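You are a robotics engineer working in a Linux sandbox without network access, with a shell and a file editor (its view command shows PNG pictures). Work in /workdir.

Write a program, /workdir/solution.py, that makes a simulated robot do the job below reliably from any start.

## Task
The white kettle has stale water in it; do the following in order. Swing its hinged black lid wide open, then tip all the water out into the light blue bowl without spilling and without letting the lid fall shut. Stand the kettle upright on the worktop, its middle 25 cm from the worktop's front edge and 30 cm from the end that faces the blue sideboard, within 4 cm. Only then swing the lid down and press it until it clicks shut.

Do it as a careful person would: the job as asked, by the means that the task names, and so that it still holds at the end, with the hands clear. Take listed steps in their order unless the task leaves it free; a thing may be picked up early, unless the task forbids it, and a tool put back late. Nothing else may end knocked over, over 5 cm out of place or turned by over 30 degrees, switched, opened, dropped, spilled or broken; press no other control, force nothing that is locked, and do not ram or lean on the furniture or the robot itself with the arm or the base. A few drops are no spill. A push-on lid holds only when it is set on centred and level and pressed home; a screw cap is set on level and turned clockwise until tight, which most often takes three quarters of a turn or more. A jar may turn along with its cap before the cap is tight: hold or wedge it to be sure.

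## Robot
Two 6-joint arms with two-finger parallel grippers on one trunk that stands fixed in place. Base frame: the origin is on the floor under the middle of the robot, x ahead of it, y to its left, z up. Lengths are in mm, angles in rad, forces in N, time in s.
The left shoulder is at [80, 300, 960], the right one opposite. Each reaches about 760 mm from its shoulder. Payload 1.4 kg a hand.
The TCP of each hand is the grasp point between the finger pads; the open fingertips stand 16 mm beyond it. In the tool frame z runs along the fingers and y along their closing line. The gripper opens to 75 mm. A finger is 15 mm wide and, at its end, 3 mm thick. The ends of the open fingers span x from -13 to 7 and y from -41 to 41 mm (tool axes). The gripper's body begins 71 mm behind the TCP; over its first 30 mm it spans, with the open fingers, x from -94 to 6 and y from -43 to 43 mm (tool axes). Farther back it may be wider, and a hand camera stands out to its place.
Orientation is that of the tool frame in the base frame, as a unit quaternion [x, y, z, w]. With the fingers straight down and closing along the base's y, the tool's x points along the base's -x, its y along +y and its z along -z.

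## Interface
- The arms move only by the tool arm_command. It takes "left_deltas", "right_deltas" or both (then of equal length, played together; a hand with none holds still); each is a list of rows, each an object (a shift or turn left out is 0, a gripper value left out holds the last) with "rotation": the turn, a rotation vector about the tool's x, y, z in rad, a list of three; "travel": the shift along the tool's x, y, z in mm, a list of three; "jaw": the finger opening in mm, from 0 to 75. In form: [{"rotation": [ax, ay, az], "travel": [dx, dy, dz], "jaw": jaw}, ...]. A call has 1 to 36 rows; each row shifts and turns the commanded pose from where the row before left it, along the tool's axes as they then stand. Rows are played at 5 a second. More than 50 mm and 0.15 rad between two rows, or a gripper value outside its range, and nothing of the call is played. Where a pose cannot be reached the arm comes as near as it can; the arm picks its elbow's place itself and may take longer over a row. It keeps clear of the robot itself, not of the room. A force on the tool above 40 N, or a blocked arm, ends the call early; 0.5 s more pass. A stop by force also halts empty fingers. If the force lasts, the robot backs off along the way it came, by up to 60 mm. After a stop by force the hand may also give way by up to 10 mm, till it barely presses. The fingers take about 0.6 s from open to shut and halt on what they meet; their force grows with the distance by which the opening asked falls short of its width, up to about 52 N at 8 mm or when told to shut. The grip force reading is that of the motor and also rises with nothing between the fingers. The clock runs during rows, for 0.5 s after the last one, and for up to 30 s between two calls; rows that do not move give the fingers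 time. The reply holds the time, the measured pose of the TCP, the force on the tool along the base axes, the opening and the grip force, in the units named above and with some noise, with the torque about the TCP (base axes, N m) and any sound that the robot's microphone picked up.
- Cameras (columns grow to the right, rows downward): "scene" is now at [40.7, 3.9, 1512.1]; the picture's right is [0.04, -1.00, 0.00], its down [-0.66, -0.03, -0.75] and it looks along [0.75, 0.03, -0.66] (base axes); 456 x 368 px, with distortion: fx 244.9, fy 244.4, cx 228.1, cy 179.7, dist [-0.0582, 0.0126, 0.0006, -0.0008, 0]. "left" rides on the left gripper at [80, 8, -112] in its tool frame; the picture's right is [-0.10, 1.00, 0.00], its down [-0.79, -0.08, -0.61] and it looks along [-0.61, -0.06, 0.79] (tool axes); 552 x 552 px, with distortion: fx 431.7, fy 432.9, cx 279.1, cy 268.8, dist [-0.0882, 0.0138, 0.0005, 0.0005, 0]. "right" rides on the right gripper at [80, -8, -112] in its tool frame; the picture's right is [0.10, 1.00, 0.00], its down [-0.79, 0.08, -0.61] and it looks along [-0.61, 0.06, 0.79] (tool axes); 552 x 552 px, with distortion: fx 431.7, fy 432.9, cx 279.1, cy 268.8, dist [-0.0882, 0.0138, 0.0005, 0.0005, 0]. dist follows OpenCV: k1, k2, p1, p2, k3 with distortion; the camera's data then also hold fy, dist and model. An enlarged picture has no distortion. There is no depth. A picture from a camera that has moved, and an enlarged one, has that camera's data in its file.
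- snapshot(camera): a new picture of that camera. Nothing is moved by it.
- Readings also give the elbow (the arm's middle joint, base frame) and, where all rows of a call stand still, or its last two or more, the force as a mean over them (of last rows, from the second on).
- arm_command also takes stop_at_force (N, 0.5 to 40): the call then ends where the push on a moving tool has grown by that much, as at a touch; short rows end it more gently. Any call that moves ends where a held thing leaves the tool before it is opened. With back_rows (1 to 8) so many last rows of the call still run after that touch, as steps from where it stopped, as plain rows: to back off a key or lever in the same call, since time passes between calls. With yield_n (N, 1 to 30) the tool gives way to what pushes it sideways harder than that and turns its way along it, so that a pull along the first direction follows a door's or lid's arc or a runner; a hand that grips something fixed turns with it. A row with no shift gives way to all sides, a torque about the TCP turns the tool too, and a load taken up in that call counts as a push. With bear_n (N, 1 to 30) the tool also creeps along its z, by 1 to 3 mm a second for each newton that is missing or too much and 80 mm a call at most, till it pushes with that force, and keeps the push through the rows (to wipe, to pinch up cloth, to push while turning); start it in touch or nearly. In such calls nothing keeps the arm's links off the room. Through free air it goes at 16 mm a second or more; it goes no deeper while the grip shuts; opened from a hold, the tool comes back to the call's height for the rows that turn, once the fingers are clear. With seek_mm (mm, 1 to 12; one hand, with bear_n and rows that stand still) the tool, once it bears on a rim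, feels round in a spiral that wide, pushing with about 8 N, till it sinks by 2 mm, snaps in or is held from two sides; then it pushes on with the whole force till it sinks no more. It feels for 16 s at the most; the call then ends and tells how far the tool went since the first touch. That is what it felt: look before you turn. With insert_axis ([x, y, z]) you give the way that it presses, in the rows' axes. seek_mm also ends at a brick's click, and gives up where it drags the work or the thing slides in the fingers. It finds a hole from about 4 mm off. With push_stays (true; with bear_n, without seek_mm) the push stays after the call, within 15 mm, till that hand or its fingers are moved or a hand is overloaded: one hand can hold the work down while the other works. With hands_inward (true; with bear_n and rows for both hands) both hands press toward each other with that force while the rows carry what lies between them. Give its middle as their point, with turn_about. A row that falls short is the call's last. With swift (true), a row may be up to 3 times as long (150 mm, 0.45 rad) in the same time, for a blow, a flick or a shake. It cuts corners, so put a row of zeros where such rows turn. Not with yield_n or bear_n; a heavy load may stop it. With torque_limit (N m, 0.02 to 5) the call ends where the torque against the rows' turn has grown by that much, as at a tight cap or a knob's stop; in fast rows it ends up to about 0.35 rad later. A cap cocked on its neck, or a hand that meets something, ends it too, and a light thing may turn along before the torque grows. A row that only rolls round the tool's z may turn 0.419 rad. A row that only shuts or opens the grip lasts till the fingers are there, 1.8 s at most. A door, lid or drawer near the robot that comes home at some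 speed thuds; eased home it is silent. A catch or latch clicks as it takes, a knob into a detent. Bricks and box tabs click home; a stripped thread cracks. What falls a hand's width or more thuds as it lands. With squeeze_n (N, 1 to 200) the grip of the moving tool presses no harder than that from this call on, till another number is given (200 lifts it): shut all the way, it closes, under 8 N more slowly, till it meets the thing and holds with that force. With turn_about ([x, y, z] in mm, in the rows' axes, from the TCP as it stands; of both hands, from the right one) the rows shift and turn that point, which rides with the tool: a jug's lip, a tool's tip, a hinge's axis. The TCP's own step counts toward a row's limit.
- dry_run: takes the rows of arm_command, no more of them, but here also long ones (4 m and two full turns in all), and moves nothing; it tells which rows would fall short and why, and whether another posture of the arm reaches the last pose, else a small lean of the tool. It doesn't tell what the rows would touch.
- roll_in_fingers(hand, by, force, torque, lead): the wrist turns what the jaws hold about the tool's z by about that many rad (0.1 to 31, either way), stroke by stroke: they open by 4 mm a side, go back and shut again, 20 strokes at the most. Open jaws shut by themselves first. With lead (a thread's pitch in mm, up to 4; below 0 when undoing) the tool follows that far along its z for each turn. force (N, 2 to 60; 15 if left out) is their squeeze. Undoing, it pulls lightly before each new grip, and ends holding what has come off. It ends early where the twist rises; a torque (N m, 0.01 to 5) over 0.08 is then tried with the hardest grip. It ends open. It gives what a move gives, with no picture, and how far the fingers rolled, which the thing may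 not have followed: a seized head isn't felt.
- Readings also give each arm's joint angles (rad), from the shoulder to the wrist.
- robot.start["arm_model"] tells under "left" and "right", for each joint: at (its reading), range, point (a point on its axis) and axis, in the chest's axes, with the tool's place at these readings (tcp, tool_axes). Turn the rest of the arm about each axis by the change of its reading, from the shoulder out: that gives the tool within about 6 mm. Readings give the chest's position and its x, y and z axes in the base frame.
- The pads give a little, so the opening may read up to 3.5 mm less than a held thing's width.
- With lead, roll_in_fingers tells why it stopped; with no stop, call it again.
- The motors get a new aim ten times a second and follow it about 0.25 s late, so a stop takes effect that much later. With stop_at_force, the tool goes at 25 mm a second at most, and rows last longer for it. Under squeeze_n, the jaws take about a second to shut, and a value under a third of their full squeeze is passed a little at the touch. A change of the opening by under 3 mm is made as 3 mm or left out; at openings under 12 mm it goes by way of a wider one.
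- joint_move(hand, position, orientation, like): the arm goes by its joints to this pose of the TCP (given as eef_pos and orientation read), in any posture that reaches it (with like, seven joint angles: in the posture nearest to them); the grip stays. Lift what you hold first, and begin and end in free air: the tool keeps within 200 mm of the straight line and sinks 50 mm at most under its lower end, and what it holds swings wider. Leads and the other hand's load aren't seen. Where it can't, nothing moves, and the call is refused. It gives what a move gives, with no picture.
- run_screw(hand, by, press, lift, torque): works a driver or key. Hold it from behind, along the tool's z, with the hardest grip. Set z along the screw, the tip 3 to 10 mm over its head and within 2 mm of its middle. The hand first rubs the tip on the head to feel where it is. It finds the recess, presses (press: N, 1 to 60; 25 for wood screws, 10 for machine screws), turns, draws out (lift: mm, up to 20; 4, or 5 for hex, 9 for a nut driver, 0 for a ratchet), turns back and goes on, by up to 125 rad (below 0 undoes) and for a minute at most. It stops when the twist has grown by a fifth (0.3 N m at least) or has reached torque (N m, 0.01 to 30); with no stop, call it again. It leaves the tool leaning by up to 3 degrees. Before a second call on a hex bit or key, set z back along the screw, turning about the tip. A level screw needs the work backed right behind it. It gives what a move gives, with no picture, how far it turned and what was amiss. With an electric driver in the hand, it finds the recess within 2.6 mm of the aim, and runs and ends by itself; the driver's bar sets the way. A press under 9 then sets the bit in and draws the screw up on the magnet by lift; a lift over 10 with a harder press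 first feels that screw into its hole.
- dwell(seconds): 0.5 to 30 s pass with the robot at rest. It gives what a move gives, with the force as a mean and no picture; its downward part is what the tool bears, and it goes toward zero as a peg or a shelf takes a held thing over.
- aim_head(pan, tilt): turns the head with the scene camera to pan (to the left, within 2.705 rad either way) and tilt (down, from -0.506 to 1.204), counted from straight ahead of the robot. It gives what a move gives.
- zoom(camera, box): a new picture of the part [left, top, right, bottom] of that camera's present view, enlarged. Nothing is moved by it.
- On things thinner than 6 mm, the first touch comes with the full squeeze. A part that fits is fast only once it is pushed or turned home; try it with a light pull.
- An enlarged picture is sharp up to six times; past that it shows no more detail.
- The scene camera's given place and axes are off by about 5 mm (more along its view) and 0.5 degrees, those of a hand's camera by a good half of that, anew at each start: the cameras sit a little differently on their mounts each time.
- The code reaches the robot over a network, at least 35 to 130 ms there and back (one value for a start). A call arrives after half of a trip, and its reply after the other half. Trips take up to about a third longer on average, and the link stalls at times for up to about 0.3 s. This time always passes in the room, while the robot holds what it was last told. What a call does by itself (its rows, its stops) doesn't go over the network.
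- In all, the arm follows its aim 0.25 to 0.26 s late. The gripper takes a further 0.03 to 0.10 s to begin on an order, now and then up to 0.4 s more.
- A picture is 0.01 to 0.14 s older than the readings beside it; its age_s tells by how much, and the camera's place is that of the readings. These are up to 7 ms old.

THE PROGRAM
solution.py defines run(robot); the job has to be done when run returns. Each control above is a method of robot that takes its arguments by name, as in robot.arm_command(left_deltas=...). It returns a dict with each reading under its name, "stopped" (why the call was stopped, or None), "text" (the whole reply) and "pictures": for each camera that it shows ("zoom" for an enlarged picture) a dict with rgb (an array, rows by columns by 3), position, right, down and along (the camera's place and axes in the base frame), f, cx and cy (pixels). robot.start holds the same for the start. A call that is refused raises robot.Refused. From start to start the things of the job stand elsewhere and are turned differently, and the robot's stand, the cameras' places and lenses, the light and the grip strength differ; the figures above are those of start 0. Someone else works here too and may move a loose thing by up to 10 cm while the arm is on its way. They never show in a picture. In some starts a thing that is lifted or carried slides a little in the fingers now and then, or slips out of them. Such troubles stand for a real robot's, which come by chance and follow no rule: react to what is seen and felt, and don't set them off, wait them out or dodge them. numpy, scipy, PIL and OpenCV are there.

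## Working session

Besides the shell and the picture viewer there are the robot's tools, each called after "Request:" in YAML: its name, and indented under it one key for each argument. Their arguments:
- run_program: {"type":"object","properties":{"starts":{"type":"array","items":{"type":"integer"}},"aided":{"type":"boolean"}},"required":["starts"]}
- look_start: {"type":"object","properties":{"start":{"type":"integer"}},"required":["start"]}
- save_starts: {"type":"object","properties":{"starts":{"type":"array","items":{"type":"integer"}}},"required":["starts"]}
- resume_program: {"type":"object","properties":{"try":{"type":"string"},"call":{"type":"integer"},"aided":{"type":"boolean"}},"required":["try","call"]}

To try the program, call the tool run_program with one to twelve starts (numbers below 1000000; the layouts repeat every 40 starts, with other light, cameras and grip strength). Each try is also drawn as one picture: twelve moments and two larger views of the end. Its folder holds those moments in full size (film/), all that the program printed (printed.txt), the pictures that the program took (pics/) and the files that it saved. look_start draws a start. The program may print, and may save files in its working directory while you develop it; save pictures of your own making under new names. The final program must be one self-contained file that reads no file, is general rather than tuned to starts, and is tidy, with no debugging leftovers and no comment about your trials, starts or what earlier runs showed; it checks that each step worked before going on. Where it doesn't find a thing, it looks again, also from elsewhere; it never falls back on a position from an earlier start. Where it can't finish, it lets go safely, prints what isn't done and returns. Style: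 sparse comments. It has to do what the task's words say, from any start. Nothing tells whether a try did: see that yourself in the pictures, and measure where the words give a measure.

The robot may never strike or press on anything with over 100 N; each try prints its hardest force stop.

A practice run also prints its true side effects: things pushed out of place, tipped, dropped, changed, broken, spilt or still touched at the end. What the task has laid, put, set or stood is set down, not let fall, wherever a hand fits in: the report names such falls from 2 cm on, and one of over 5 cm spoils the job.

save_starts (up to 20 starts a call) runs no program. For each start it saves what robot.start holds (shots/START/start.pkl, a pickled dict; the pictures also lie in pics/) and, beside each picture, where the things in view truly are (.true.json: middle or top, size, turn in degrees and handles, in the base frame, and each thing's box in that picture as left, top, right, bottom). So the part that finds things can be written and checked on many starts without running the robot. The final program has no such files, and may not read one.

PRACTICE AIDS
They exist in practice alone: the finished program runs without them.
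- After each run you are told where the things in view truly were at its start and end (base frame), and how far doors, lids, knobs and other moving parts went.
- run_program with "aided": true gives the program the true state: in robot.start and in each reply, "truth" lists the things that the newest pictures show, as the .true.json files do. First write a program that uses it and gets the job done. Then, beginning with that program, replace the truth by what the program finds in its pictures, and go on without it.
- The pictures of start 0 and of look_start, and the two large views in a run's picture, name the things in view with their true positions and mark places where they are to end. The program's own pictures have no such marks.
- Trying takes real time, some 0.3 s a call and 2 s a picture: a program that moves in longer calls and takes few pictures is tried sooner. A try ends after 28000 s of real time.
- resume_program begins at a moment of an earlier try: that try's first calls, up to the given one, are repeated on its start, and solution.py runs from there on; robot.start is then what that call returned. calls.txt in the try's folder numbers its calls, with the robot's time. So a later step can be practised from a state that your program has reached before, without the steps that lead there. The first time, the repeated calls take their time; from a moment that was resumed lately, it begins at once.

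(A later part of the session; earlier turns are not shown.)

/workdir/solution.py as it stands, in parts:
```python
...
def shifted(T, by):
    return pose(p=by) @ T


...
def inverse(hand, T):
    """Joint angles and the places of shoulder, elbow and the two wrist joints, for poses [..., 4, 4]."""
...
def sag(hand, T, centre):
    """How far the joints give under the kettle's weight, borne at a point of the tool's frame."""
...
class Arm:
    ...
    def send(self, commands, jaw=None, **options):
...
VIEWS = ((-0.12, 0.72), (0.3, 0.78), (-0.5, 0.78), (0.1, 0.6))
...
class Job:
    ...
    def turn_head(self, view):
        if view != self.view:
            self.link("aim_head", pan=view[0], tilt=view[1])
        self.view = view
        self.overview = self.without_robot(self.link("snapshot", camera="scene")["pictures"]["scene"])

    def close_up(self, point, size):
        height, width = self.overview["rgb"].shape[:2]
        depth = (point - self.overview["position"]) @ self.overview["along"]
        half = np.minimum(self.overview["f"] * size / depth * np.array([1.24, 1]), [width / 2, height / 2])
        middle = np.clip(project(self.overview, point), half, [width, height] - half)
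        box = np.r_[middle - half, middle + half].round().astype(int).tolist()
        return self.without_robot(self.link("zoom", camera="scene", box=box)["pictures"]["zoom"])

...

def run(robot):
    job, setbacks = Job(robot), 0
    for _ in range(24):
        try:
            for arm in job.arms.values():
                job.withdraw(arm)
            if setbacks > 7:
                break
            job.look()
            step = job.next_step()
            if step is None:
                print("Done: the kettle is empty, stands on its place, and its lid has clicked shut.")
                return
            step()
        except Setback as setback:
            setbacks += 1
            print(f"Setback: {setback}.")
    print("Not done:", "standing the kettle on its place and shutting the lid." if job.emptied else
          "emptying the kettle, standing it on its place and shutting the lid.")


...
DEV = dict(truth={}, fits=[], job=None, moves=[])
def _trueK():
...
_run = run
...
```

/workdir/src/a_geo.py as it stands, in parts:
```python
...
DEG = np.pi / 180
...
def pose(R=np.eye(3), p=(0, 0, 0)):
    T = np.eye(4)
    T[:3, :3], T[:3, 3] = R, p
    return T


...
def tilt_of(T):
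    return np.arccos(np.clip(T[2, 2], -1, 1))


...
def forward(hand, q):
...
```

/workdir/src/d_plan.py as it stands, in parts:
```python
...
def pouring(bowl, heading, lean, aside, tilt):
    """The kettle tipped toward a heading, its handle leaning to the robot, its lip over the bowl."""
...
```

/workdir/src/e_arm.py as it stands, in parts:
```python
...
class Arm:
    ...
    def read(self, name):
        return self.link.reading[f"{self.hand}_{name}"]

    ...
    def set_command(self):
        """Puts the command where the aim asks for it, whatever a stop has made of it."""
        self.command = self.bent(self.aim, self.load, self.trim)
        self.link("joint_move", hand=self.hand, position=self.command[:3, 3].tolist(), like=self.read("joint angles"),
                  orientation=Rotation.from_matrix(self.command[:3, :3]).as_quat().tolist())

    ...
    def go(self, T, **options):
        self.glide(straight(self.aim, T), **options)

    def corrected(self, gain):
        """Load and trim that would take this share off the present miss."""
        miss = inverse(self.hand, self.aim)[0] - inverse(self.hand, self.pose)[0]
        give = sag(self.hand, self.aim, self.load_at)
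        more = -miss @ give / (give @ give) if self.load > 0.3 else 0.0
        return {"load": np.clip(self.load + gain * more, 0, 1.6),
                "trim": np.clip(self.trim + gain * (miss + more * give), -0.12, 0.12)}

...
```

```bash
cd /workdir && head -130 runs/016_start21/printed.txt | cut -c1-220; grep -c click runs/016_start21/printed.txt
```

```text
   #1 t2 l 6r p[ 249  330 1045] e[-1  0 -5][0 1 0] ld0.00 lag5 F[-2 -4 -5] w75.0
   #2 t5 l 13r p[ 272  553 1128] e[ 0  0 -2][0 1 0] ld0.00 lag2 F[1 3 4] w75.0
   #3 t6 l 0r p[ 272  553 1128] e[ 0  0 -2][0 1 0] ld0.00 lag2 F[0 1 2] w75.0
   #4 t8 r 6r p[ 251 -330 1047] e[ 1  0 -3][0 0 0] ld0.00 lag3 F[ 1  1 -2] w75.0
   #5 t11 r 13r p[ 272 -552 1129] e[-1  1 -1][0 1 0] ld0.00 lag2 F[ 0  1 -1] w75.0
   #6 t12 r 0r p[ 271 -552 1129] e[-1  1 -1][0 1 0] ld0.00 lag2 F[0 0 0] w75.0
  find_worktop [428. 403.] score 0.62 0.5
  find_bowl [ 540. -205.] score 0.55 [534.0, -206.0, 951.0]
LOOK K(568,106,0 y-110 t0) lid 0 shares [0.84, 0.84, 0.63] goal [681. 105.] off 119 ready 1.00 | true (564,102,0 y-110 t0) lid -0.0
OPEN_LID 
   #10 t21 l 18r p[ 452  166 1141] e[-1  1  4][0 0 0] ld0.00 lag4 F[0 1 4] w75.0
  hand fit share 0.75 moved [  4  -2 -10][2 1 0] lid 0
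   #12 t23 l 4r p[ 511  144 1123] e[-2  2 -4][0 1 0] ld0.00 lag5 F[-3  2 -2] w75.0
  hand fit share 0.61 moved [-1  0  2][0 0 0] lid 0
   #14 t24 l 4r p[ 547  130 1122] e[-3  2 -4][0 1 0] ld0.00 lag5 F[-4  2 -2] w42.0
   #15 t26 l 4r p[ 574  120 1129] e[0 0 4][ 0 -1  0] ld0.00 lag2 F[-6  3 -3] w42.0
   #16 t28 l 1r p[ 573  119 1130] e[ 0 -1  5][ 0 -1  0] ld0.00 lag3 F[-2  1  1] w23.0
   #17 t31 l 16r p[ 562   84 1174] e[ 0 -2  6][-1 -1 -1] ld0.00 lag3 F[0 0 0] w23.0
   #18 t35 l 16r p[ 543   32 1182] e[ 0 -1  8][-1  0  0] ld0.00 lag5 F[0 2 2] w23.0
   #19 t37 l 4r p[ 543   32 1183] e[0 0 0][0 0 0] ld0.00 lag1 F[ 2 -1  2] w23.0
   #20 t38 l 1r p[ 543   32 1183] e[0 0 0][0 0 0] ld0.00 lag1 F[0 0 0] w45.1
   #21 t39 l 6r p[ 451   61 1183] e[ 4 -1 -1][0 0 0] ld0.00 lag4 F[ 3 -3  1] w45.1
   #22 t41 l 4r p[ 366   90 1188] e[4 0 3][-1  0  0] ld0.00 lag5 F[ 3 -2  1] w45.1
   #23 t46 l 24r p[ 274  553 1124] e[ 2  1 -6][0 1 0] ld0.00 lag6 F[ 2 -1 -3] w45.1
   #24 t47 l 0r p[ 273  554 1126] e[ 1  1 -4][0 1 0] ld0.00 lag4 F[ 0 -1 -2] w45.1
  find_bowl [ 540. -205.] score 0.55 [534.0, -206.0, 951.0]
LOOK K(569,105,0 y-110 t0) lid 82 shares [0.85, 0.72, 0.7] goal [681. 105.] off 118 ready 1.69 | true (566,102,0 y-110 t0) lid 82.0
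POUR 
TAKE_UP 
   #27 t57 r 26r p[ 416  -11 1055] e[-1 -2 -1][-1  0  0] ld0.00 lag2 F[ 0 -2  1] w75.0
  hand fit share 0.67 moved [  7  -2 -19][0 2 0] lid 82
   #29 t58 r 4r p[ 477  -14 1040] e[-2 -3  1][0 0 0] ld0.00 lag4 F[-5 -4 -1] w75.0
  hand fit share 0.57 moved [ 1 -3  1][0 0 0] lid 82
   #31 t60 r 4r p[ 517  -16 1038] e[-3 -2  2][0 0 0] ld0.00 lag4 F[-3 -1  0] w54.9
   #32 t62 r 4r p[ 545  -13 1034] e[0 1 0][0 0 0] ld0.00 lag3 F[-5 -3 -2] w54.9
   #33 t63 r 1r p[ 545  -14 1031] e[ 0  0 -2][-2  1  0] ld0.00 lag3 F[-3 -2  1] w22.4
   #34 t67 r 14r p[ 546  -11 1041] e[  1   3 -22][-5  4  1] ld1.00 lag156 F[-1 -1 -2] w22.1 stopped in row 14 (right hand): the arm was blocked; the commanded pose is now the measured one
   #35 t68 r 0r p[ 548   -8 1051] e[  3   5 -12][-2  2  0] ld1.00 lag146 F[ -3  -3 -13] w21.8
  watch K(563,115,19 y-108 t2) lip-bowl [ 56. 393. 215.] shares [0.73] moved [-5 -2 10][3 0 1] | true (562,110,15 y-108 t2) err [1 1 6][1 0 0] lid 81.8
   #37 t71 r 7r p[ 545  -18 1045] e[  0  -4 -20][-4  3  0] ld1.09 lag157 F[-2 -3 -4] w22.1 stopped in row 7 (right hand): the arm was blocked; the commanded pose is now the measured one
   #38 t72 r 0r p[ 548  -16 1057] e[ 3 -1 -7][-1  1  0] ld1.09 lag145 F[ -1  -2 -16] w21.8
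  watch K(562,105,22 y-107 t1) lip-bowl [ 50. 389. 217.] shares [0.72] moved [-12   3   1][0 0 4] | true (560,101,18 y-106 t2) err [1 1 5][1 0 0] lid 81.8
   #40 t75 r 10r p[ 543  -17 1174] e[-2 -2 14][ 1 -1  0] ld1.12 lag123 F[ -7  -7 -18] w21.8
  find_bowl [ 552. -202.] score 0.11 [534.0, -206.0, 951.0]
  watch K(569,106,143 y-109 t2) lip-bowl [ 52. 384. 341.] shares [0.71] moved [-1  1  2][0 0 1] | true (567,102,139 y-109 t1) err [2 1 4][1 0 0] lid 81.8
  plan_pour [ 62.5   0.    0.  109. ] 0.8
   #43 t80 r 19r p[ 492 -220 1193] e[-2  0  6][0 0 0] ld1.11 lag112 F[ -5  -3 -17] w21.8
   #44 t84 r 19r p[ 443 -422 1208] e[-4  1 -1][0 0 0] ld1.10 lag108 F[ -6   2 -19] w21.8
  find_bowl [ 539. -206.] score 0.84 [534.0, -206.0, 951.0]
  watch K(460,-354,148 y-118 t20) lip-bowl [-11. -23. 305.] shares [0.75] moved [ 0 -7  8][ 0 -1 -1] | true (454,-359,145 y-118 t20) err [1 5 5][ 0 -2  0] lid 81.5
   #46 t88 r 13r p[ 453 -406 1183] e[-2  0  1][0 0 0] ld1.13 lag98 F[ -6   1 -17] w21.8
  find_bowl [ 539. -206.] score 0.85 [534.0, -206.0, 951.0]
  watch K(438,-394,109 y-116 t42) lip-bowl [-14. -18. 201.] shares [0.75] moved [-3 -1  1][0 1 0] | true (432,-400,106 y-117 t43) err [-1  7  6][ 0 -1  1] lid 81.1
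   #48 t91 r 11r p[ 471 -374 1194] e[1 1 2][ 0 -1  0] ld1.12 lag79 F[ -4  -1 -14] w21.8
  find_bowl [ 539. -207.] score 0.80 [534.0, -206.0, 951.0]
  watch K(433,-409,126 y-118 t59) lip-bowl [ -6. -17. 157.] shares [0.84] moved [ 2 -3  1][ 1  1 -1] | true (429,-415,125 y-120 t60) err [0 7 4][1 0 1] lid 80.9
   #50 t95 r 16r p[ 484 -346 1199] e[ 1  0 -1][0 0 0] ld1.10 lag70 F[ -3  -2 -14] w21.8
  watch K(431,-412,145 y-117 t72) lip-bowl [ -7. -19. 129.] shares [0.87] moved [ 1 -2 -1][ 0  0 -1] | true (428,-416,145 y-120 t72) err [2 4 1][1 1 0] lid 80.8
   #52 t99 r 13r p[ 498 -317 1207] e[1 1 0][0 0 0] ld1.11 lag61 F[ -2  -1 -11] w21.8
  watch K(435,-406,165 y-122 t81) lip-bowl [ -6. -17. 115.] shares [0.84] moved [ 2 -1 -2][ 0 -1 -1] | true (432,-409,169 y-124 t82) err [ 5  3 -2][ 1  0 -1] lid 80.7
   #54 t102 r 12r p[ 511 -294 1215] e[0 0 2][ 0 -1  0] ld1.10 lag54 F[ -5  -3 -13] w21.8 heard: click
  watch K(440,-400,189 y173 t90) lip-bowl [ -8. -19. 109.] shares [0.47, 0.46, 0.4] moved [-1 -1 -2][0 0 0] | true (436,-401,194 y140 t90) err [ 5  1 -4][0 0 0] lid 0.1
   #56 t107 r 10r p[ 522 -273 1223] e[-1 -2  4][ 0 -1  0] ld1.07 lag46 F[ -5  -4 -15] w21.8
  watch K(467,-405,219 y120 t99) lip-bowl [ 26. -43. 112.] shares [0.54, 0.52, 0.52] moved [ 34 -23   1][ -7 -10   3] | true (439,-390,218 y66 t97) err [ 38 -23  -2][ -7 -10   3] lid 0.1
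   #58 t115 r 20r p[ 533 -253 1222] e[1 0 2][0 0 0] ld1.04 lag45 F[ -9  -7 -18] w21.8
  watch K(452,-379,231 y64 t103) lip-bowl [ -7. -19. 107.] shares [0.24, 0.22, 0.21] moved [0 0 0][0 0 0] | true (426,-362,232 y15 t101) err [ 34 -27  -9][-7 -9  4] lid 0.2
   #60 t120 r 9r p[ 542 -234 1221] e[0 0 0][0 0 0] ld0.99 lag44 F[-1 -1 -7] w21.8
  watch K(494,-377,245 y111 t108) lip-bowl [ 52. -35. 112.] shares [0.42, 0.4, 0.4] moved [ 61 -17   8][ -7 -16   6] | true (430,-348,244 y25 t107) err [ 95 -46   1][-14 -25  11] lid 0.3
   #62 t133 r 28r p[ 485 -350 1213] e[ 6 -1 15][-1 -2 -1] ld1.01 lag42 F[ -8   0 -18] w21.8
   #63 t138 r 23r p[ 450 -416 1215] e[ 4 -4 11][-2 -1  0] ld0.92 lag53 F[ 1  2 -8] w21.8
  watch K(412,-351,156 y-85 t23) lip-bowl [-107.    2.  308.] shares [0.46, 0.36, 0.27] moved [-102   24    4][ 3 10 29] | true (409,-356,153 y-86 t23) err [0 4 4][0 0 1] lid -0.0
STAND_DOWN (684,119,0 y-100 t0) 
   #65 t143 r 7r p[ 450 -415 1207] e[ 0  1 -8][2 2 0] ld0.94 lag52 F[ -7   4 -17] w21.8
   #66 t147 r 21r p[ 551 -219 1187] e[ 0 -2 -1][-1  1  0] ld0.98 lag100 F[ -4  -1 -13] w21.8
   #67 t152 r 21r p[ 649  -17 1170] e[-1 -4 15][ 0 -1  0] ld1.01 lag119 F[-10  -6 -14] w21.8
  watch K(661,110,132 y-100 t2) lip-bowl [132. 391. 331.] shares [0.41, 0.4, 0.39] moved [ 1  4 -5][2 0 0] | true (653,104,134 y-100 t1) err [6 1 0][ 2 -1  0] lid -0.0
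   #69 t159 r 11r p[ 668  -10 1052] e[ -7  -6 -30][-4  5  0] ld1.03 lag160 F[-9 -5 -5] w22.1 stopped in row 11 (right hand): the arm was blocked; the commanded pose is now the measured one
   #70 t160 r 0r p[ 674   -5 1076] e[-1 -1 -6][ 0  1 -1] ld1.03 lag137 F[ -3  -1 -12] w21.8
  watch K(678,120,33 y-99 t1) lip-bowl [155. 407. 229.] shares [0.41, 0.4, 0.4] moved [-5  2 -1][0 0 1] | true (671,115,36 y-98 t1) err [10  1 -2][ 1  0 -2] lid -0.0
   #72 t165 r 7r p[ 670   -9 1043] e[ -6  -3 -15][-2  3  0] ld1.06 lag149 F[-9 -6 -6] w22.1 stopped in row 7 (right hand): the arm was blocked; the commanded pose is now the measured one
   #73 t166 r 0r p[ 676   -5 1061] e[-1  0  3][1 0 0] ld1.06 lag131 F[-14 -10 -12] w22.1
   #74 t168 r 11r p[ 674   -8 1031] e[ -2  -2 -10][0 1 0] ld0.00 lag24 F[-2 -2  2] w21.8
   #75 t170 r 4r p[ 674   -9 1033] e[ 0 -1  2][0 0 0] ld0.00 lag2 F[2 1 0] w21.8
   #76 t171 r 1r p[ 674   -8 1032] e[0 0 1][0 0 0] ld0.00 lag1 F[-1  0  0] w54.9
   #77 t173 r 6r p[ 578  -12 1034] e[ 3  0 -7][-1  1  0] ld0.00 lag7 F[5 4 0] w54.9
   #78 t175 r 4r p[ 547  -13 1104] e[  2   0 -10][-1  1  0] ld0.00 lag10 F[ 2  1 -2] w54.9
   #79 t181 r 26r p[ 274 -554 1132] e[ 1 -2  2][0 0 0] ld0.00 lag3 F[ 1 -2  4] w54.9
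   #80 t181 r 0r p[ 274 -554 1132] e[ 2 -1  2][0 0 0] ld0.00 lag3 F[ 2 -2  2] w54.9
  find_bowl [ 540. -205.] score 0.55 [534.0, -206.0, 951.0]
LOOK K(676,117,0 y-97 t0) lid 0 shares [0.83, 0.83, 0.59] goal [681. 105.] off 8 ready 0.94 | true (673,113,0 y-98 t0) lid -0.0
SHUT_LID 
   #83 t190 l 22r p[ 549  128 1132] e[-1  5 -6][0 1 0] ld0.00 lag8 F[-2  3  1] w75.0
  hand fit share 0.64 moved [ 5 -3 -8][2 1 0] lid -0
   #85 t192 l 4r p[ 612  126 1126] e[-3  2 -3][0 0 0] ld0.00 lag4 F[-6  3 -2] w75.0
  hand fit share 0.63 moved [0 2 2][0 0 0] lid 0
   #87 t194 l 4r p[ 652  130 1126] e[-2  0 -2][0 0 0] ld0.00 lag3 F[-2  1  0] w47.0
   #88 t195 l 4r p[ 679  132 1127] e[0 0 0][0 0 0] ld0.00 lag2 F[-11   4  -4] w43.1
   #89 t197 l 1r p[ 679  131 1127] e[ 0 -1  0][0 0 0] ld0.00 lag2 F[-4  1  0] w23.0
   #90 t199 l 4r p[ 679  130 1129] e[0 0 0][-1  1 -1] ld0.00 lag2 F[-8  2 -1] w23.0
   #91 t200 l 4r p[ 679  131 1126] e[ 0  0 -4][-1  1  0] ld-0.35 lag40 F[-5  1  4] w23.0
   #92 t202 l 4r p[ 680  130 1125] e[ 1  0 -5][0 0 0] ld-0.55 lag64 F[-5  2  6] w23.0
   #93 t203 l 4r p[ 680  130 1128] e[ 1  0 -2][0 0 0] ld-0.70 lag86 F[1 0 2] w23.0 stopped in row 4 (left hand): the arm was blocked; the commanded pose is now the measured one
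Setback: stopped in row 4 (left hand): the arm was blocked; the commanded pose is now the measured one.
   #94 t205 l 4r p[ 680  130 1128] e[0 0 0][0 0 0] ld0.00 lag0 F[0 1 0] w23.0
   #95 t206 l 1r p[ 680  131 1128] e[0 0 0][0 0 0] ld0.00 lag0 F[ 0 -1  0] w50.1
   #96 t208 l 6r p[ 584  123 1123] e[ 4  1 -9][1 1 0] ld0.00 lag10 F[ 5 -2  2] w50.1
   #97 t213 l 22r p[ 274  554 1136] e[2 1 6][1 0 0] ld0.00 lag6 F[ 0  1 -1] w50.1
   #98 t214 l 0r p[ 273  554 1134] e[1 1 4][0 0 0] ld0.00 lag4 F[2 0 5] w50.1
  find_bowl [ 540. -205.] score 0.55 [534.0, -206.0, 951.0]
LOOK K(675,118,0 y-97 t0) lid 0 shares [0.82, 0.82, 0.65] goal [681. 105.] off 8 ready 0.94 | true (673,114,0 y-98 t0) lid -0.0
SHUT_LID 
   #101 t222 l 22r p[ 548  126 1137] e[-2  3 -1][0 0 0] ld0.00 lag3 F[-2  2  0] w75.0
  hand fit share 0.64 moved [ 5 -2 -9][2 1 0] lid -0
   #103 t224 l 4r p[ 611  127 1131] e[-4  1  3][ 0 -1  0] ld0.00 lag5 F[-8  4 -4] w75.0
  hand fit share 0.58 moved [-1  1  2][0 0 0] lid 0
   #105 t226 l 4r p[ 651  130 1131] e[-2  0  3][0 0 0] ld0.00 lag4 F[-4  1  0] w43.1
   #106 t227 l 4r p[ 678  132 1128] e[-1  0  2][0 0 0] ld0.00 lag5 F[-9  2 -3] w43.1
   #107 t229 l 1r p[ 678  132 1128] e[ 0 -1  2][0 0 0] ld0.00 lag5 F[-4  2  0] w23.0
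   #108 t230 l 4r p[ 678  131 1130] e[-1 -1  1][-1  0  0] ld0.00 lag5 F[-2  0  1] w23.0
   #109 t232 l 4r p[ 678  131 1126] e[ 0 -1 -2][-1  1  0] ld-0.35 lag46 F[0 0 5] w23.0
   #110 t233 l 4r p[ 679  131 1125] e[ 0  0 -4][0 0 0] ld-0.55 lag70 F[-1  0  8] w23.0
   #111 t235 l 4r p[ 679  130 1128] e[ 1 -1  0][-1 -1  0] ld-0.70 lag92 F[ 0 -1  1] w23.0 stopped in row 4 (left hand): the arm was blocked; the commanded pose is now the measured one
Setback: stopped in row 4 (left hand): the arm was blocked; the commanded pose is now the measured one.
   #112 t237 l 4r p[ 679  130 1128] e[0 0 0][0 0 0] ld0.00 lag0 F[1 0 0] w23.0
   #113 t238 l 1r p[ 679  130 1128] e[0 0 0][0 0 0] ld0.00 lag0 F[ 0 -1  0] w50.1
   #114 t240 l 6r p[ 584  121 1124] e[ 5  0 -8][1 1 0] ld0.00 lag9 F[ 6 -2  2] w50.1
   #115 t245 l 22r p[ 274  556 1136] e[2 3 6][1 0 0] ld0.00 lag7 F[2 1 3] w50.1
   #116 t245 l 0r p[ 273  554 1132] e[0 2 2][0 0 0] ld0.00 lag2 F[3 1 5] w50.1
  find_bowl [ 540. -205.] score 0.56 [534.0, -206.0, 951.0]
LOOK K(676,119,0 y-97 t0) lid 0 shares [0.83, 0.82, 0.59] goal [681. 105.] off 7 ready 0.94 | true (673,115,0 y-98 t0) lid -0.0
1
```

View /workdir/runs/016_start21/film.png

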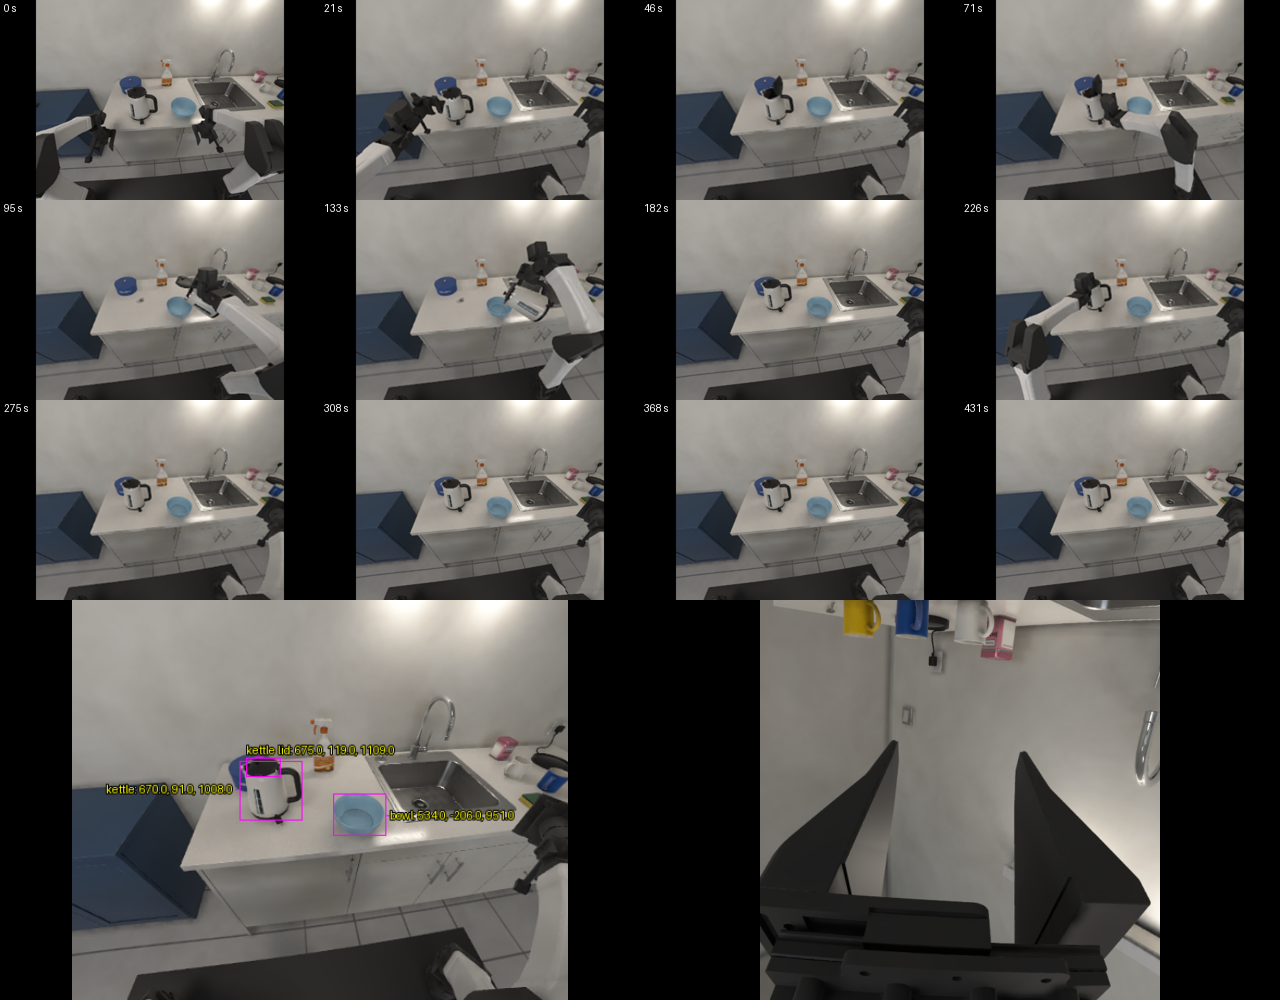

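```bash
cd /workdir
sed -n 48,58p runs/016_start21/calls.txt | cut -c1-200; cat > /tmp/t6.py <<'E'
exec(open('/workdir/dev/lib.py').read())
L=pickle.load(open(sys.argv[1]+'/log.pkl','rb'))
import re
# index moves by call number
nums=[int(m) for m in re.findall(r'^   #(\d+) ',open(sys.argv[1]+'/printed.txt').read(),re.M)]
M=dict(zip(nums,L['moves']))
for f in L['fits']:
    if f['tries'][0]['search']!=15 or f['true'] is None: continue
    m=M[max(n for n in nums if n<f['n'])]; K=f['true']; G=np.linalg.inv(K)@m['pose']
    g=-K[2,:3]; a=82*DEG; tau=-g[0]*np.sin(a)-g[2]*np.cos(a)
    z=G[:3,2]
    print(f['n'],m['h'][0],'tilt',round(tilt_of(K)/DEG),'lean',round(np.degrees(np.arctan2(g[1],-g[0]))),'tau %.3f'%tau,'lid',f['truth']['kettle lid']['now'],'beta %.1f'%(np.degrees(np.arctan2(z[1],z[0]))%360-90),'pitch %.1f'%(-np.degrees(np.arcsin(z[2]))),'roll %.1f'%np.degrees(np.arcsin(G[2,1])),'tcp',G[:3,3].round())
E
python3 /tmp/t6.py runs/016_start21
```

```text
48 91.1 s arm_command
49 91.2 s zoom
50 95.2 s arm_command
51 95.3 s zoom
52 98.8 s arm_command
53 98.9 s zoom
54 102.0 s arm_command
55 102.1 s zoom
56 107.1 s arm_command
57 107.2 s zoom
58 114.6 s arm_command
36 r tilt 2 lean 77 tau 0.148 lid 81.8 beta 17.8 pitch 5.4 roll -2.2 tcp [118.  19. 126.]
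39 r tilt 2 lean 40 tau 0.163 lid 81.8 beta 13.7 pitch 5.0 roll -2.8 tcp [118.  18. 127.]
42 r tilt 1 lean -119 tau 0.129 lid 81.8 beta 13.5 pitch 5.3 roll -3.0 tcp [119.  19. 125.]
45 r tilt 20 lean 5 tau 0.474 lid 81.5 beta 13.4 pitch 3.9 roll -3.9 tcp [110.  15. 123.]
47 r tilt 43 lean 2 tau 0.775 lid 81.1 beta 13.8 pitch 3.4 roll -3.7 tcp [110.  16. 126.]
49 r tilt 60 lean 0 tau 0.927 lid 80.9 beta 14.4 pitch 3.0 roll -4.2 tcp [110.  17. 128.]
51 r tilt 72 lean 0 tau 0.985 lid 80.8 beta 14.0 pitch 3.0 roll -4.6 tcp [110.  18. 128.]
53 r tilt 82 lean -1 tau 1.000 lid 80.7 beta 13.9 pitch 2.8 roll -4.9 tcp [110.  18. 129.]
55 r tilt 90 lean -1 tau 0.990 lid 0.1 beta 13.8 pitch 2.6 roll -4.9 tcp [111.  19. 129.]
57 r tilt 97 lean 0 tau 0.967 lid 0.1 beta 13.9 pitch 2.1 roll -5.4 tcp [111.  19. 130.]
59 r tilt 101 lean 12 tau 0.924 lid 0.2 beta 14.1 pitch 2.9 roll -5.4 tcp [114.  19. 129.]
61 r tilt 107 lean 12 tau 0.887 lid 0.3 beta 13.6 pitch 2.5 roll -5.9 tcp [115.  19. 128.]
64 r tilt 23 lean 24 tau 0.481 lid -0.0 beta 14.2 pitch 3.7 roll -2.7 tcp [113.  15. 124.]
68 r tilt 1 lean -117 tau 0.135 lid -0.0 beta 13.3 pitch 4.0 roll -2.9 tcp [119.  18. 126.]
71 r tilt 1 lean 23 tau 0.155 lid -0.0 beta 10.8 pitch 5.3 roll -3.5 tcp [121.  18. 128.]
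```

```bash
cd /workdir && cat > dev/mkexp.py <<'E'
"""mkexp.py RUN CALL EXPFILE : solution.py = src + state of the arms at that call + experiment"""
import sys,re,pickle,glob,numpy as np
run,call,exp=sys.argv[1],int(sys.argv[2]),sys.argv[3]
L=pickle.load(open(run+'/log.pkl','rb'))
nums=[int(m) for m in re.findall(r'^   #(\d+) ',open(run+'/printed.txt').read(),re.M)]
st={}
for n,m in zip(nums,L['moves']):
    if n<=call: st[m['h']]={k:np.array(m[k]).tolist() for k in ('aim','cmd','load','load_at')}
src=''.join(open(f).read() for f in sorted(glob.glob('/workdir/src/[a-z]_*.py')))
src+=f'''
STATE={st!r}
def resumed(robot):
    job=Job(robot); DEV['n']={call}
    for t in robot.start.get('truth',[]): DEV['truth'][t['name']]=t
    for h,s in STATE.items():
        a=job.arms[h]; a.aim,a.command,a.load,a.load_at=np.array(s['aim']),np.array(s['cmd']),s['load'],np.array(s['load_at'])
        a.trim=inverse(h,a.command)[0]-inverse(h,a.aim)[0]+a.load*sag(h,a.aim,a.load_at)
    job.turn_head(VIEWS[0]) if False else None
    job.view=VIEWS[0]; job.turn_head(VIEWS[0])
    return job
def lidinfo(arm=None):
    K=_trueK(); g=-K[2,:3]; a=82*DEG; out=f"TRUE tilt {{tilt_of(K)/DEG:.0f}} lean {{np.degrees(np.arctan2(g[1],-g[0])):.0f}} tau {{-g[0]*np.sin(a)-g[2]*np.cos(a):.3f}} lid {{DEV['truth']['kettle lid']['now']}}"
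    if arm: z=(np.linalg.inv(K)@arm.pose)[:3,2]; out+=f" beta {{np.degrees(np.arctan2(z[1],z[0]))%360-90:.1f}} pitch {{-np.degrees(np.arcsin(z[2])):.1f}}"
    print(out); return DEV['truth']['kettle lid']['now']
'''+open(exp).read().replace('def run(','def _run(')
open('/workdir/solution.py','w').write(src)
E
cat > dev/exp11.py <<'E'
def run(robot):
    job=resumed(robot); arm=job.arms['right']; arm.grasp=np.linalg.inv(_trueK())@arm.pose
    bowl=np.array([534,-206,910.]); lidinfo(arm)
    for i in range(4):
        time.sleep(7); job.close_up(bowl+150*Z,250); lidinfo(arm)
    for d in (2,4,7,10,15,20,30):
        C=arm.command
        arm.send([shifted(C,-d*u*Z) for u in (1/6,2/6,3/6,4/6,5/6,1,.7,.3,0)])
        print('dip',d)
        if lidinfo(arm)<40: break
E
python3 dev/mkexp.py runs/016_start21 53 dev/exp11.py
```

```text
(no output)
```

Request:
resume_program:
  try: "016_start21"
  call: 53
  aided: true

```text
start 21: the program ran to its end; ended at 130 s after 6 calls; force stops 0; side effects: kettle tipped; kettle is still touched; picture: runs/017_start21/film.png
truly, at the start (base frame, mm): kettle lid middle [564.0, 103.0, 1109.0], turned to -0.0 degrees (shut 0.0, open 82.0); kettle middle [554.0, 76.0, 1008.0], turned -110.0 degrees; bowl middle [534.0, -206.0, 951.0], turned 83.0 degrees; kettle switch middle [455.0, 87.0, 932.0], turned to -0.0 degrees (shut 0.0, open 14.0)
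truly, at the end (base frame, mm): kettle lid middle [524.0, -234.0, 1109.0], turned to -0.0 degrees (shut 0.0, open 82.0); kettle middle [475.0, -326.0, 1122.0], turned -125.0 degrees; bowl middle [534.0, -206.0, 951.0], turned 83.0 degrees; left sink counter worktop top [738.0, 23.0, 910.0], turned -90.0 degrees
truly, parts that move: kettle lid turns from 0 (shut) to 82 (open) degrees: -0 at the start, -0 to 82 on the way, -0 at the end; kettle switch turns from 0 (shut) to 14 (open) degrees: -0 at the start, -0 to -0 on the way, -0 at the end
TRUE tilt 82 lean -1 tau 1.000 lid 80.7 beta 13.9 pitch 2.8
TRUE tilt 82 lean -1 tau 1.000 lid 80.4 beta 14.1 pitch 3.0
TRUE tilt 82 lean -1 tau 1.000 lid -0.0 beta 14.1 pitch 3.0
TRUE tilt 82 lean -1 tau 1.000 lid -0.0 beta 14.4 pitch 2.6
TRUE tilt 82 lean -1 tau 1.000 lid -0.0 beta 14.4 pitch 2.6
   #59 t130 r 9r p[ 498 -316 1208] e[1 2 2][0 0 0] ld1.11 lag60 F[ -2  -1 -12] w21.8
dip 2
TRUE tilt 82 lean -1 tau 1.000 lid -0.0 beta 14.3 pitch 2.6
```

```bash
cd /workdir && cat > dev/exp11.py <<'E'
def run(robot):
    job=resumed(robot); arm=job.arms['right']; arm.grasp=np.linalg.inv(_trueK())@arm.pose
    bowl=np.array([534,-206,910.]); lidinfo(arm)
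    for th in (52,57,61,64,67,70,73,77):
        arm.go(pouring(bowl,62.5*DEG,0,0,th*DEG)@arm.grasp,pace=0.4,**arm.corrected(0.6)); lidinfo(arm)
        for i in range(2):
            time.sleep(20); job.close_up(bowl+150*Z,250); a=lidinfo(arm)
        if a<40: break
E
python3 dev/mkexp.py runs/016_start21 47 dev/exp11.py
```

```text
(no output)
```

Request:
resume_program:
  try: "016_start21"
  call: 47
  aided: true

```text
start 21: the program ran to its end; ended at 258 s after 13 calls; force stops 0; side effects: kettle tipped; kettle is still touched; picture: runs/018_start21/film.png
truly, at the start (base frame, mm): kettle lid middle [564.0, 103.0, 1109.0], turned to -0.0 degrees (shut 0.0, open 82.0); kettle middle [554.0, 76.0, 1008.0], turned -110.0 degrees; bowl middle [534.0, -206.0, 951.0], turned 83.0 degrees; kettle switch middle [455.0, 87.0, 932.0], turned to -0.0 degrees (shut 0.0, open 14.0)
truly, at the end (base frame, mm): kettle lid middle [511.0, -253.0, 1132.0], turned to -0.0 degrees (shut 0.0, open 82.0); kettle middle [462.0, -343.0, 1112.0], turned -119.0 degrees; bowl middle [534.0, -206.0, 951.0], turned 83.0 degrees; left sink counter worktop top [738.0, 23.0, 910.0], turned -90.0 degrees; kettle switch middle [340.0, -367.0, 1098.0], turned to -0.0 degrees (shut 0.0, open 14.0)
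truly, parts that move: kettle lid turns from 0 (shut) to 82 (open) degrees: -0 at the start, -0 to 82 on the way, -0 at the end; kettle switch turns from 0 (shut) to 14 (open) degrees: -0 at the start, -0 to -0 on the way, -0 at the end
TRUE tilt 43 lean 2 tau 0.775 lid 81.1 beta 13.7 pitch 3.3
   #49 t91 r 10r p[ 461 -384 1189] e[1 1 1][ 0 -1  0] ld1.12 lag91 F[ -5  -1 -17] w21.8
TRUE tilt 51 lean -1 tau 0.859 lid 81.1 beta 14.1 pitch 3.2
TRUE tilt 51 lean -1 tau 0.855 lid 81.0 beta 14.0 pitch 3.6
TRUE tilt 51 lean -1 tau 0.857 lid 81.0 beta 14.3 pitch 3.2
   #52 t133 r 7r p[ 464 -377 1191] e[-1 -1 -1][0 0 0] ld1.11 lag87 F[ -4  -1 -15] w21.8
TRUE tilt 56 lean 0 tau 0.900 lid 80.9 beta 13.9 pitch 2.9
TRUE tilt 56 lean -0 tau 0.902 lid 80.9 beta 14.1 pitch 3.2
TRUE tilt 56 lean -1 tau 0.901 lid 80.9 beta 14.3 pitch 3.4
   #55 t175 r 7r p[ 469 -367 1194] e[1 1 0][0 0 0] ld1.10 lag82 F[ -3  -1 -14] w21.8
TRUE tilt 60 lean 0 tau 0.927 lid 80.9 beta 13.9 pitch 2.9
TRUE tilt 60 lean -0 tau 0.928 lid 80.7 beta 14.3 pitch 2.8
TRUE tilt 60 lean -0 tau 0.926 lid 80.3 beta 14.2 pitch 3.2
   #58 t218 r 7r p[ 471 -361 1196] e[-1  0  0][0 0 0] ld1.09 lag78 F[ -4  -1 -14] w21.8
TRUE tilt 63 lean -1 tau 0.946 lid 80.1 beta 14.4 pitch 3.0
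TRUE tilt 63 lean -1 tau 0.947 lid -0.0 beta 14.1 pitch 2.8
TRUE tilt 63 lean -0 tau 0.946 lid -0.0 beta 14.2 pitch 2.6
```

```bash
cd /workdir && grep TRUE runs/018_start21/printed.txt
```

```text
TRUE tilt 43 lean 2 tau 0.775 lid 81.1 beta 13.7 pitch 3.3
TRUE tilt 51 lean -1 tau 0.859 lid 81.1 beta 14.1 pitch 3.2
TRUE tilt 51 lean -1 tau 0.855 lid 81.0 beta 14.0 pitch 3.6
TRUE tilt 51 lean -1 tau 0.857 lid 81.0 beta 14.3 pitch 3.2
TRUE tilt 56 lean 0 tau 0.900 lid 80.9 beta 13.9 pitch 2.9
TRUE tilt 56 lean -0 tau 0.902 lid 80.9 beta 14.1 pitch 3.2
TRUE tilt 56 lean -1 tau 0.901 lid 80.9 beta 14.3 pitch 3.4
TRUE tilt 60 lean 0 tau 0.927 lid 80.9 beta 13.9 pitch 2.9
TRUE tilt 60 lean -0 tau 0.928 lid 80.7 beta 14.3 pitch 2.8
TRUE tilt 60 lean -0 tau 0.926 lid 80.3 beta 14.2 pitch 3.2
TRUE tilt 63 lean -1 tau 0.946 lid 80.1 beta 14.4 pitch 3.0
TRUE tilt 63 lean -1 tau 0.947 lid -0.0 beta 14.1 pitch 2.8
TRUE tilt 63 lean -0 tau 0.946 lid -0.0 beta 14.2 pitch 2.6
```

```bash
cd /workdir
cut -c1-200 runs/012_start21/printed.txt; echo; cut -c1-220 runs/011_start21/printed.txt | head -40; echo; cut -c1-220 runs/010_start21/printed.txt | head -30
```

```text
  jm [ -3.  -3. -94.] [-2.6, -2.6, -10.6] None
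d60u25 mv [ -0.  -2. -41.] e [  -3.   -4. -100.] F [0.4, -1.0, -10.5] 
d25u25 mv [-1.  0. -4.] e [  -4.   -4. -103.] F [-6.5, -5.6, -18.2] 
d15u15 mv [ 0. -0. -1.] e [  -4.   -4. -105.] F [-3.1, -2.9, -14.5] 
side,u mv [  0. -42.  -1.] e [  -4.   -6. -106.] F [-3.0, -2.4, -14.4] 
roll,u mv [-3. -2. -7.] e [  -7.   -8. -113.] F [-3.5, -1.6, -17.6] 
roll,u mv [2. 2. 5.] e [  -5.   -6. -108.] F [-3.4, -3.7, -14.6] 
d30u10 mv [ -1.  -2. -30.] e [  -6.   -7. -118.] F [-1.2, -1.1, -13.2] 
u40d5 mv [ 4.  3. 52.] e [  -2.   -4. -100.] F [-0.5, -1.1, -8.9] 
u40d20 mv [-18. -13. -68.] e [ -20.  -17. -188.] F [-2.4, -5.2, -5.5] BLOCKED
  jm [  1.   3. -94.] [-5.0, -3.7, -15.6] None
far mv [ -28. -174.  -88.] e [ -27.  -21. -182.] F [-1.6, -0.5, -9.1] BLOCKED
  jm [  -3.    9. -101.] [-4.2, -2.5, -13.3] None
far mv [  6. 150.  -1.] e [   3.    8. -102.] F [-5.4, -11.6, -18.5] 
  jm [   2.   -6. -103.] [8.0, 4.9, -1.3] None
  jm [  -3.   -5. -117.] [4.7, 5.2, -5.6] None
still mv [-11.  -9. -33.] e [ -14.  -14. -150.] F [0.8, 1.3, -2.2] BLOCKED
  jm [  1.   1. -95.] [3.2, 1.6, -6.2] None
u2 mv [-2. -2. -7.] e [  -1.   -1. -104.] F [-3.2, -3.7, -13.5] 
u10 mv [2. 1. 8.] e [   0.   -0. -106.] F [-4.7, -4.8, -16.6] 

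(array([ 0.698, -0.03 ,  1.351,  0.227,  2.157,  0.09 ]), np.float64(0.77530647974908))
lift 15 0 dt 3.6 moved [-55.7 -61.5 148.6] M-C [   4.   -2. -121.] dq [-0.021  0.065  0.103  0.236 -0.047 -0.034] Fz -16.6 
down15 3 1 dt 1.9 moved [-24.2 -19.5 -75.5] M-C [ -20.  -21. -182.] dq [-0.019  0.102  0.117  0.465 -0.054 -0.081] Fz -5.0 stopped in row 4 (right hand): the arm was blocked; the comm
  jm 54.5 [   4.    4. -105.] None
down40 20 1 dt 5.4 moved [-21.5 -19.6 -97.6] M-C [ -18.  -15. -163.] dq [-0.002  0.11   0.077  0.434 -0.026 -0.104] Fz -4.8 stopped in row 21 (right hand): the arm was blocked; the com
  jm 60.9 [  1.   1. -90.] None
up55 20 1 dt 4.8 moved [ 3.6  1.6 41.5] M-C [   4.    3. -104.] dq [-0.003  0.054  0.072  0.251 -0.024 -0.071] Fz -17.0 
side40 20 1 dt 5.3 moved [-15.2 -51.7 -89.3] M-C [ -11.   -9. -193.] dq [ 0.003  0.139  0.103  0.504 -0.016 -0.142] Fz -9.2 stopped in row 21 (right hand): the arm was blocked; the com
  jm 72.0 [   4.    6. -105.] None
roll 20 1 dt 4.8 moved [-3.5 -5.8 -1.3] M-C [   1.    1. -106.] dq [-0.004  0.063  0.068  0.256 -0.025 -0.048] Fz -11.2 
roll 20 1 dt 5.3 moved [-17.6 -15.1 -81.7] M-C [ -17.  -14. -188.] dq [ 0.002  0.131  0.106  0.476 -0.029 -0.137] Fz -9.2 stopped in row 21 (right hand): the arm was blocked; the com
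  jm 83.0 [   5.    6. -112.] None
side40 20 1 dt 4.8 moved [-8.4 32.2  3.1] M-C [  -3.   -1. -109.] dq [ 0.002  0.051  0.083  0.26  -0.023 -0.068] Fz -14.5 
down15 3 2 dt 2.1 moved [-13.2 -13.5 -82.4] M-C [ -16.  -15. -177.] dq [ 0.002  0.116  0.103  0.455 -0.033 -0.117] Fz -6.3 stopped in row 5 (right hand): the arm was blocked; the comm
  jm 90.8 [   1.    3. -111.] None
down40 20 2 dt 5.5 moved [-19.5 -18.9 -93.9] M-C [ -18.  -16. -165.] dq [ 0.     0.11   0.082  0.434 -0.024 -0.111] Fz -4.0 stopped in row 22 (right hand): the arm was blocked; the com
  jm 97.3 [ -0.   1. -90.] None
up55 20 2 dt 5.0 moved [ 5.5  1.9 41.8] M-C [   5.    3. -104.] dq [-0.002  0.054  0.078  0.242 -0.015 -0.071] Fz -17.0 
side40 20 2 dt 5.5 moved [-15.2 -52.  -82.1] M-C [ -10.   -9. -186.] dq [ 0.005  0.128  0.103  0.483 -0.009 -0.147] Fz -8.5 stopped in row 22 (right hand): the arm was blocked; the com
  jm 108.8 [   3.    6. -104.] None
roll 20 2 dt 5.0 moved [-2.2 -5.  -0.5] M-C [   1.    1. -105.] dq [-0.004  0.061  0.07   0.247 -0.026 -0.051] Fz -13.9 
roll 20 2 dt 5.5 moved [-19.6 -15.  -83.8] M-C [ -18.  -14. -189.] dq [ 0.007  0.128  0.112  0.476 -0.029 -0.151] Fz -10.5 stopped in row 22 (right hand): the arm was blocked; the com
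  jm 120.2 [   6.    6. -111.] None
side40 20 2 dt 5.0 moved [-7.7 32.3  5. ] M-C [  -2.   -1. -106.] dq [-0.     0.053  0.074  0.26  -0.024 -0.066] Fz -15.5 
  TRUTH lid -0.0 kettle [467.0, 48.0, 1153.0] -100.0 11 {}

lift 15 dt 3.6 moved [  4.1 -35.1 186.8] M-C [   4.   -5. -113.] dq [-0.019  0.033  0.112  0.236 -0.035 -0.039] Fz -21.6 
down15 3 dt 1.7 moved [ -18.4  -12.  -104.6] M-C [ -14.  -17. -203.] dq [-0.015  0.135  0.102  0.5   -0.045 -0.1  ] Fz -3.3 stopped in row 3 (right hand): the arm was blocked; the comm
  jm 54.4 [  10.    8. -109.] None
up15 3 dt 1.3 moved [-5.5 -4.9 15.9] M-C [   5.    3. -108.] dq [-0.002  0.045  0.096  0.234 -0.021 -0.068] Fz -23.3 
down10 10 dt 3.1 moved [ -15.2  -10.7 -111.9] M-C [ -10.   -8. -210.] dq [-0.     0.149  0.111  0.495 -0.035 -0.129] Fz -8.0 stopped in row 10 (right hand): the arm was blocked; the com
  jm 59.7 [  11.    9. -116.] None
up10 10 dt 2.6 moved [-6.7 -7.  14.5] M-C [   4.    2. -112.] dq [-0.     0.058  0.074  0.255 -0.015 -0.065] Fz -16.7 
down40 4 dt 1.9 moved [ -20.8  -16.3 -118.7] M-C [ -17.  -14. -190.] dq [ 0.002  0.135  0.078  0.485 -0.017 -0.115] Fz -8.6 stopped in row 4 (right hand): the arm was blocked; the comm
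  jm 65.2 [   9.    7. -108.] None
up40 4 dt 1.3 moved [-5.  -5.9 29.6] M-C [   4.    2. -118.] dq [-0.002  0.039  0.12   0.201 -0.014 -0.068] Fz -10.3 
side40 20 dt 5.1 moved [ -13.9  -48.5 -103.7] M-C [ -10.   -7. -222.] dq [ 0.006 -0.026  0.49   0.288 -0.009 -0.137] Fz -8.1 stopped in row 20 (right hand): the arm was blocked; the com
  jm 72.5 [  14.   13. -121.] None
side40 20 dt 4.6 moved [-10.2  31.1  10. ] M-C [   4.    4. -111.] dq [-0.003  0.047  0.101  0.24  -0.026 -0.068] Fz -21.0 
down40 20 dt 5.1 moved [ -14.9  -14.1 -111.8] M-C [ -11.  -10. -183.] dq [-0.003  0.134  0.071  0.451 -0.033 -0.113] Fz -6.8 stopped in row 20 (right hand): the arm was blocked; the com
  jm 83.2 [  13.   11. -118.] None
up40 20 dt 3.2 moved [-7.1 -6.6 31.8] M-C [   6.    4. -126.] dq [ 0.002  0.06   0.104  0.22  -0.014 -0.068] Fz -11.6 
down15 1 dt 0.9 moved [  0.5   1.1 -24. ] M-C [   6.    5. -135.] dq [ 0.004 -0.101  0.467  0.039 -0.012 -0.07 ] Fz 3.2 
up15 1 dt 1.0 moved [-16.8 -12.2 -84.7] M-C [ -11.   -7. -235.] dq [ 0.005  0.052  0.362  0.363 -0.024 -0.131] Fz -9.1 stopped in row 1 (right hand): the force on the tool passed 
  jm 89.3 [   9.    9. -109.] None
down15 2 dt 1.5 moved [ -22.3  -19.  -108.7] M-C [ -13.  -10. -202.] dq [ 0.004  0.162  0.065  0.512 -0.026 -0.124] Fz -8.3 stopped in row 2 (right hand): the arm was blocked; the comm
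  jm 91.7 [  12.   11. -120.] None
up15 2 dt 1.0 moved [-9.5 -8.7 31.6] M-C [   3.    3. -103.] dq [-0.     0.059  0.051  0.262 -0.017 -0.067] Fz -15.4 
roll 20 dt 5.1 moved [ -7.7  -5.5 -83.6] M-C [  -5.   -3. -187.] dq [-0.002  0.127  0.098  0.473 -0.037 -0.09 ] Fz -7.1 stopped in row 20 (right hand): the arm was blocked; the com
  jm 98.8 [   8.   10. -110.] None
roll 20 dt 5.1 moved [-23.2 -22.6 -97.2] M-C [ -16.  -13. -207.] dq [ 0.006  0.143  0.096  0.505 -0.02  -0.18 ] Fz -6.3 stopped in row 20 (right hand): the arm was blocked; the com
  jm 104.8 [  14.   10. -124.] None
fwd 20 dt 4.6 moved [ 9.3 -6.8  9.3] M-C [   4.    3. -114.] dq [ 0.003  0.068  0.056  0.267 -0.009 -0.064] Fz -22.3 
back 20 dt 4.8 moved [-15.1   2.1 -11. ] M-C [   8.    5. -125.] dq [-0.003  0.091  0.057  0.271 -0.021 -0.063] Fz 2.7 
  TRUTH lid -0.0 kettle [545.0, 41.0, 1158.0] -108.0 15 {}
```

```bash
cd /workdir && cat > dev/exp12.py <<'E'
def run(robot):
    job=resumed(robot); arm=job.arms['right']; arm.grasp=np.linalg.inv(_trueK())@arm.pose
    def T(): return job.link.reading['clock']
    arm.go(shifted(arm.aim,10*Z-10*X))
    for i in range(2):
        t=T(); arm.set_command(); print('jm zero',T()-t)
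    C=arm.command
    def test(tag,ds,**kw):
        t=T(); p=arm.pose[2,3]; n=DEV['n']; arm.send([shifted(C,-d*Z) for d in ds],**kw); print('TEST',tag,'BLOCKED' if DEV['n']-n>1 else 'ok',round(arm.pose[2,3]-p,1),round(T()-t,1))
    def testq(tag,j,ds):
        q=inverse('right',C)[0]; t=T(); p=arm.pose[2,3]; n=DEV['n']; arm.send([forward('right',q+np.eye(6)[j]*d) for d in ds]); print('TEST',tag,'BLOCKED' if DEV['n']-n>1 else 'ok',round(arm.pose[2,3]-p,1),round(T()-t,1))
    for rep in range(3):
        test('15a',[3,6,9,12,15,10.5,4.5,0])
        test('15b',[3,6,9,12,15,15,8,0])
        test('15c',[3,6,9,12,15,15,0])
        test('20',[4,8,12,16,20,20,12,0])
        test('25',[5,10,15,20,25,20,10,0])
        testq('j4 .05',3,[.01,.02,.03,.04,.05,.05,.03,0])
        testq('j4 .08',3,[.016,.03,.05,.065,.08,.07,.04,0])
        testq('j2 .03',1,[.006,.012,.018,.024,.03,.03,.018,0])
        testq('j3 .04',2,[.008,.016,.024,.032,.04,.04,.024,0])
    test('yield',[0,0,0],yield_n=30)
    test('yield down',[3,6,9,12],yield_n=30)
    C=arm.command
    test('force',[0,3,6],stop_at_force=40)
    C=arm.command
    test('swift',[0,3,6],swift=True)
    C=arm.command
    test('torque',[0,3,6],torque_limit=5)
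E
python3 dev/mkexp.py runs/016_start21 70 dev/exp12.py
```

```text
(no output)
```

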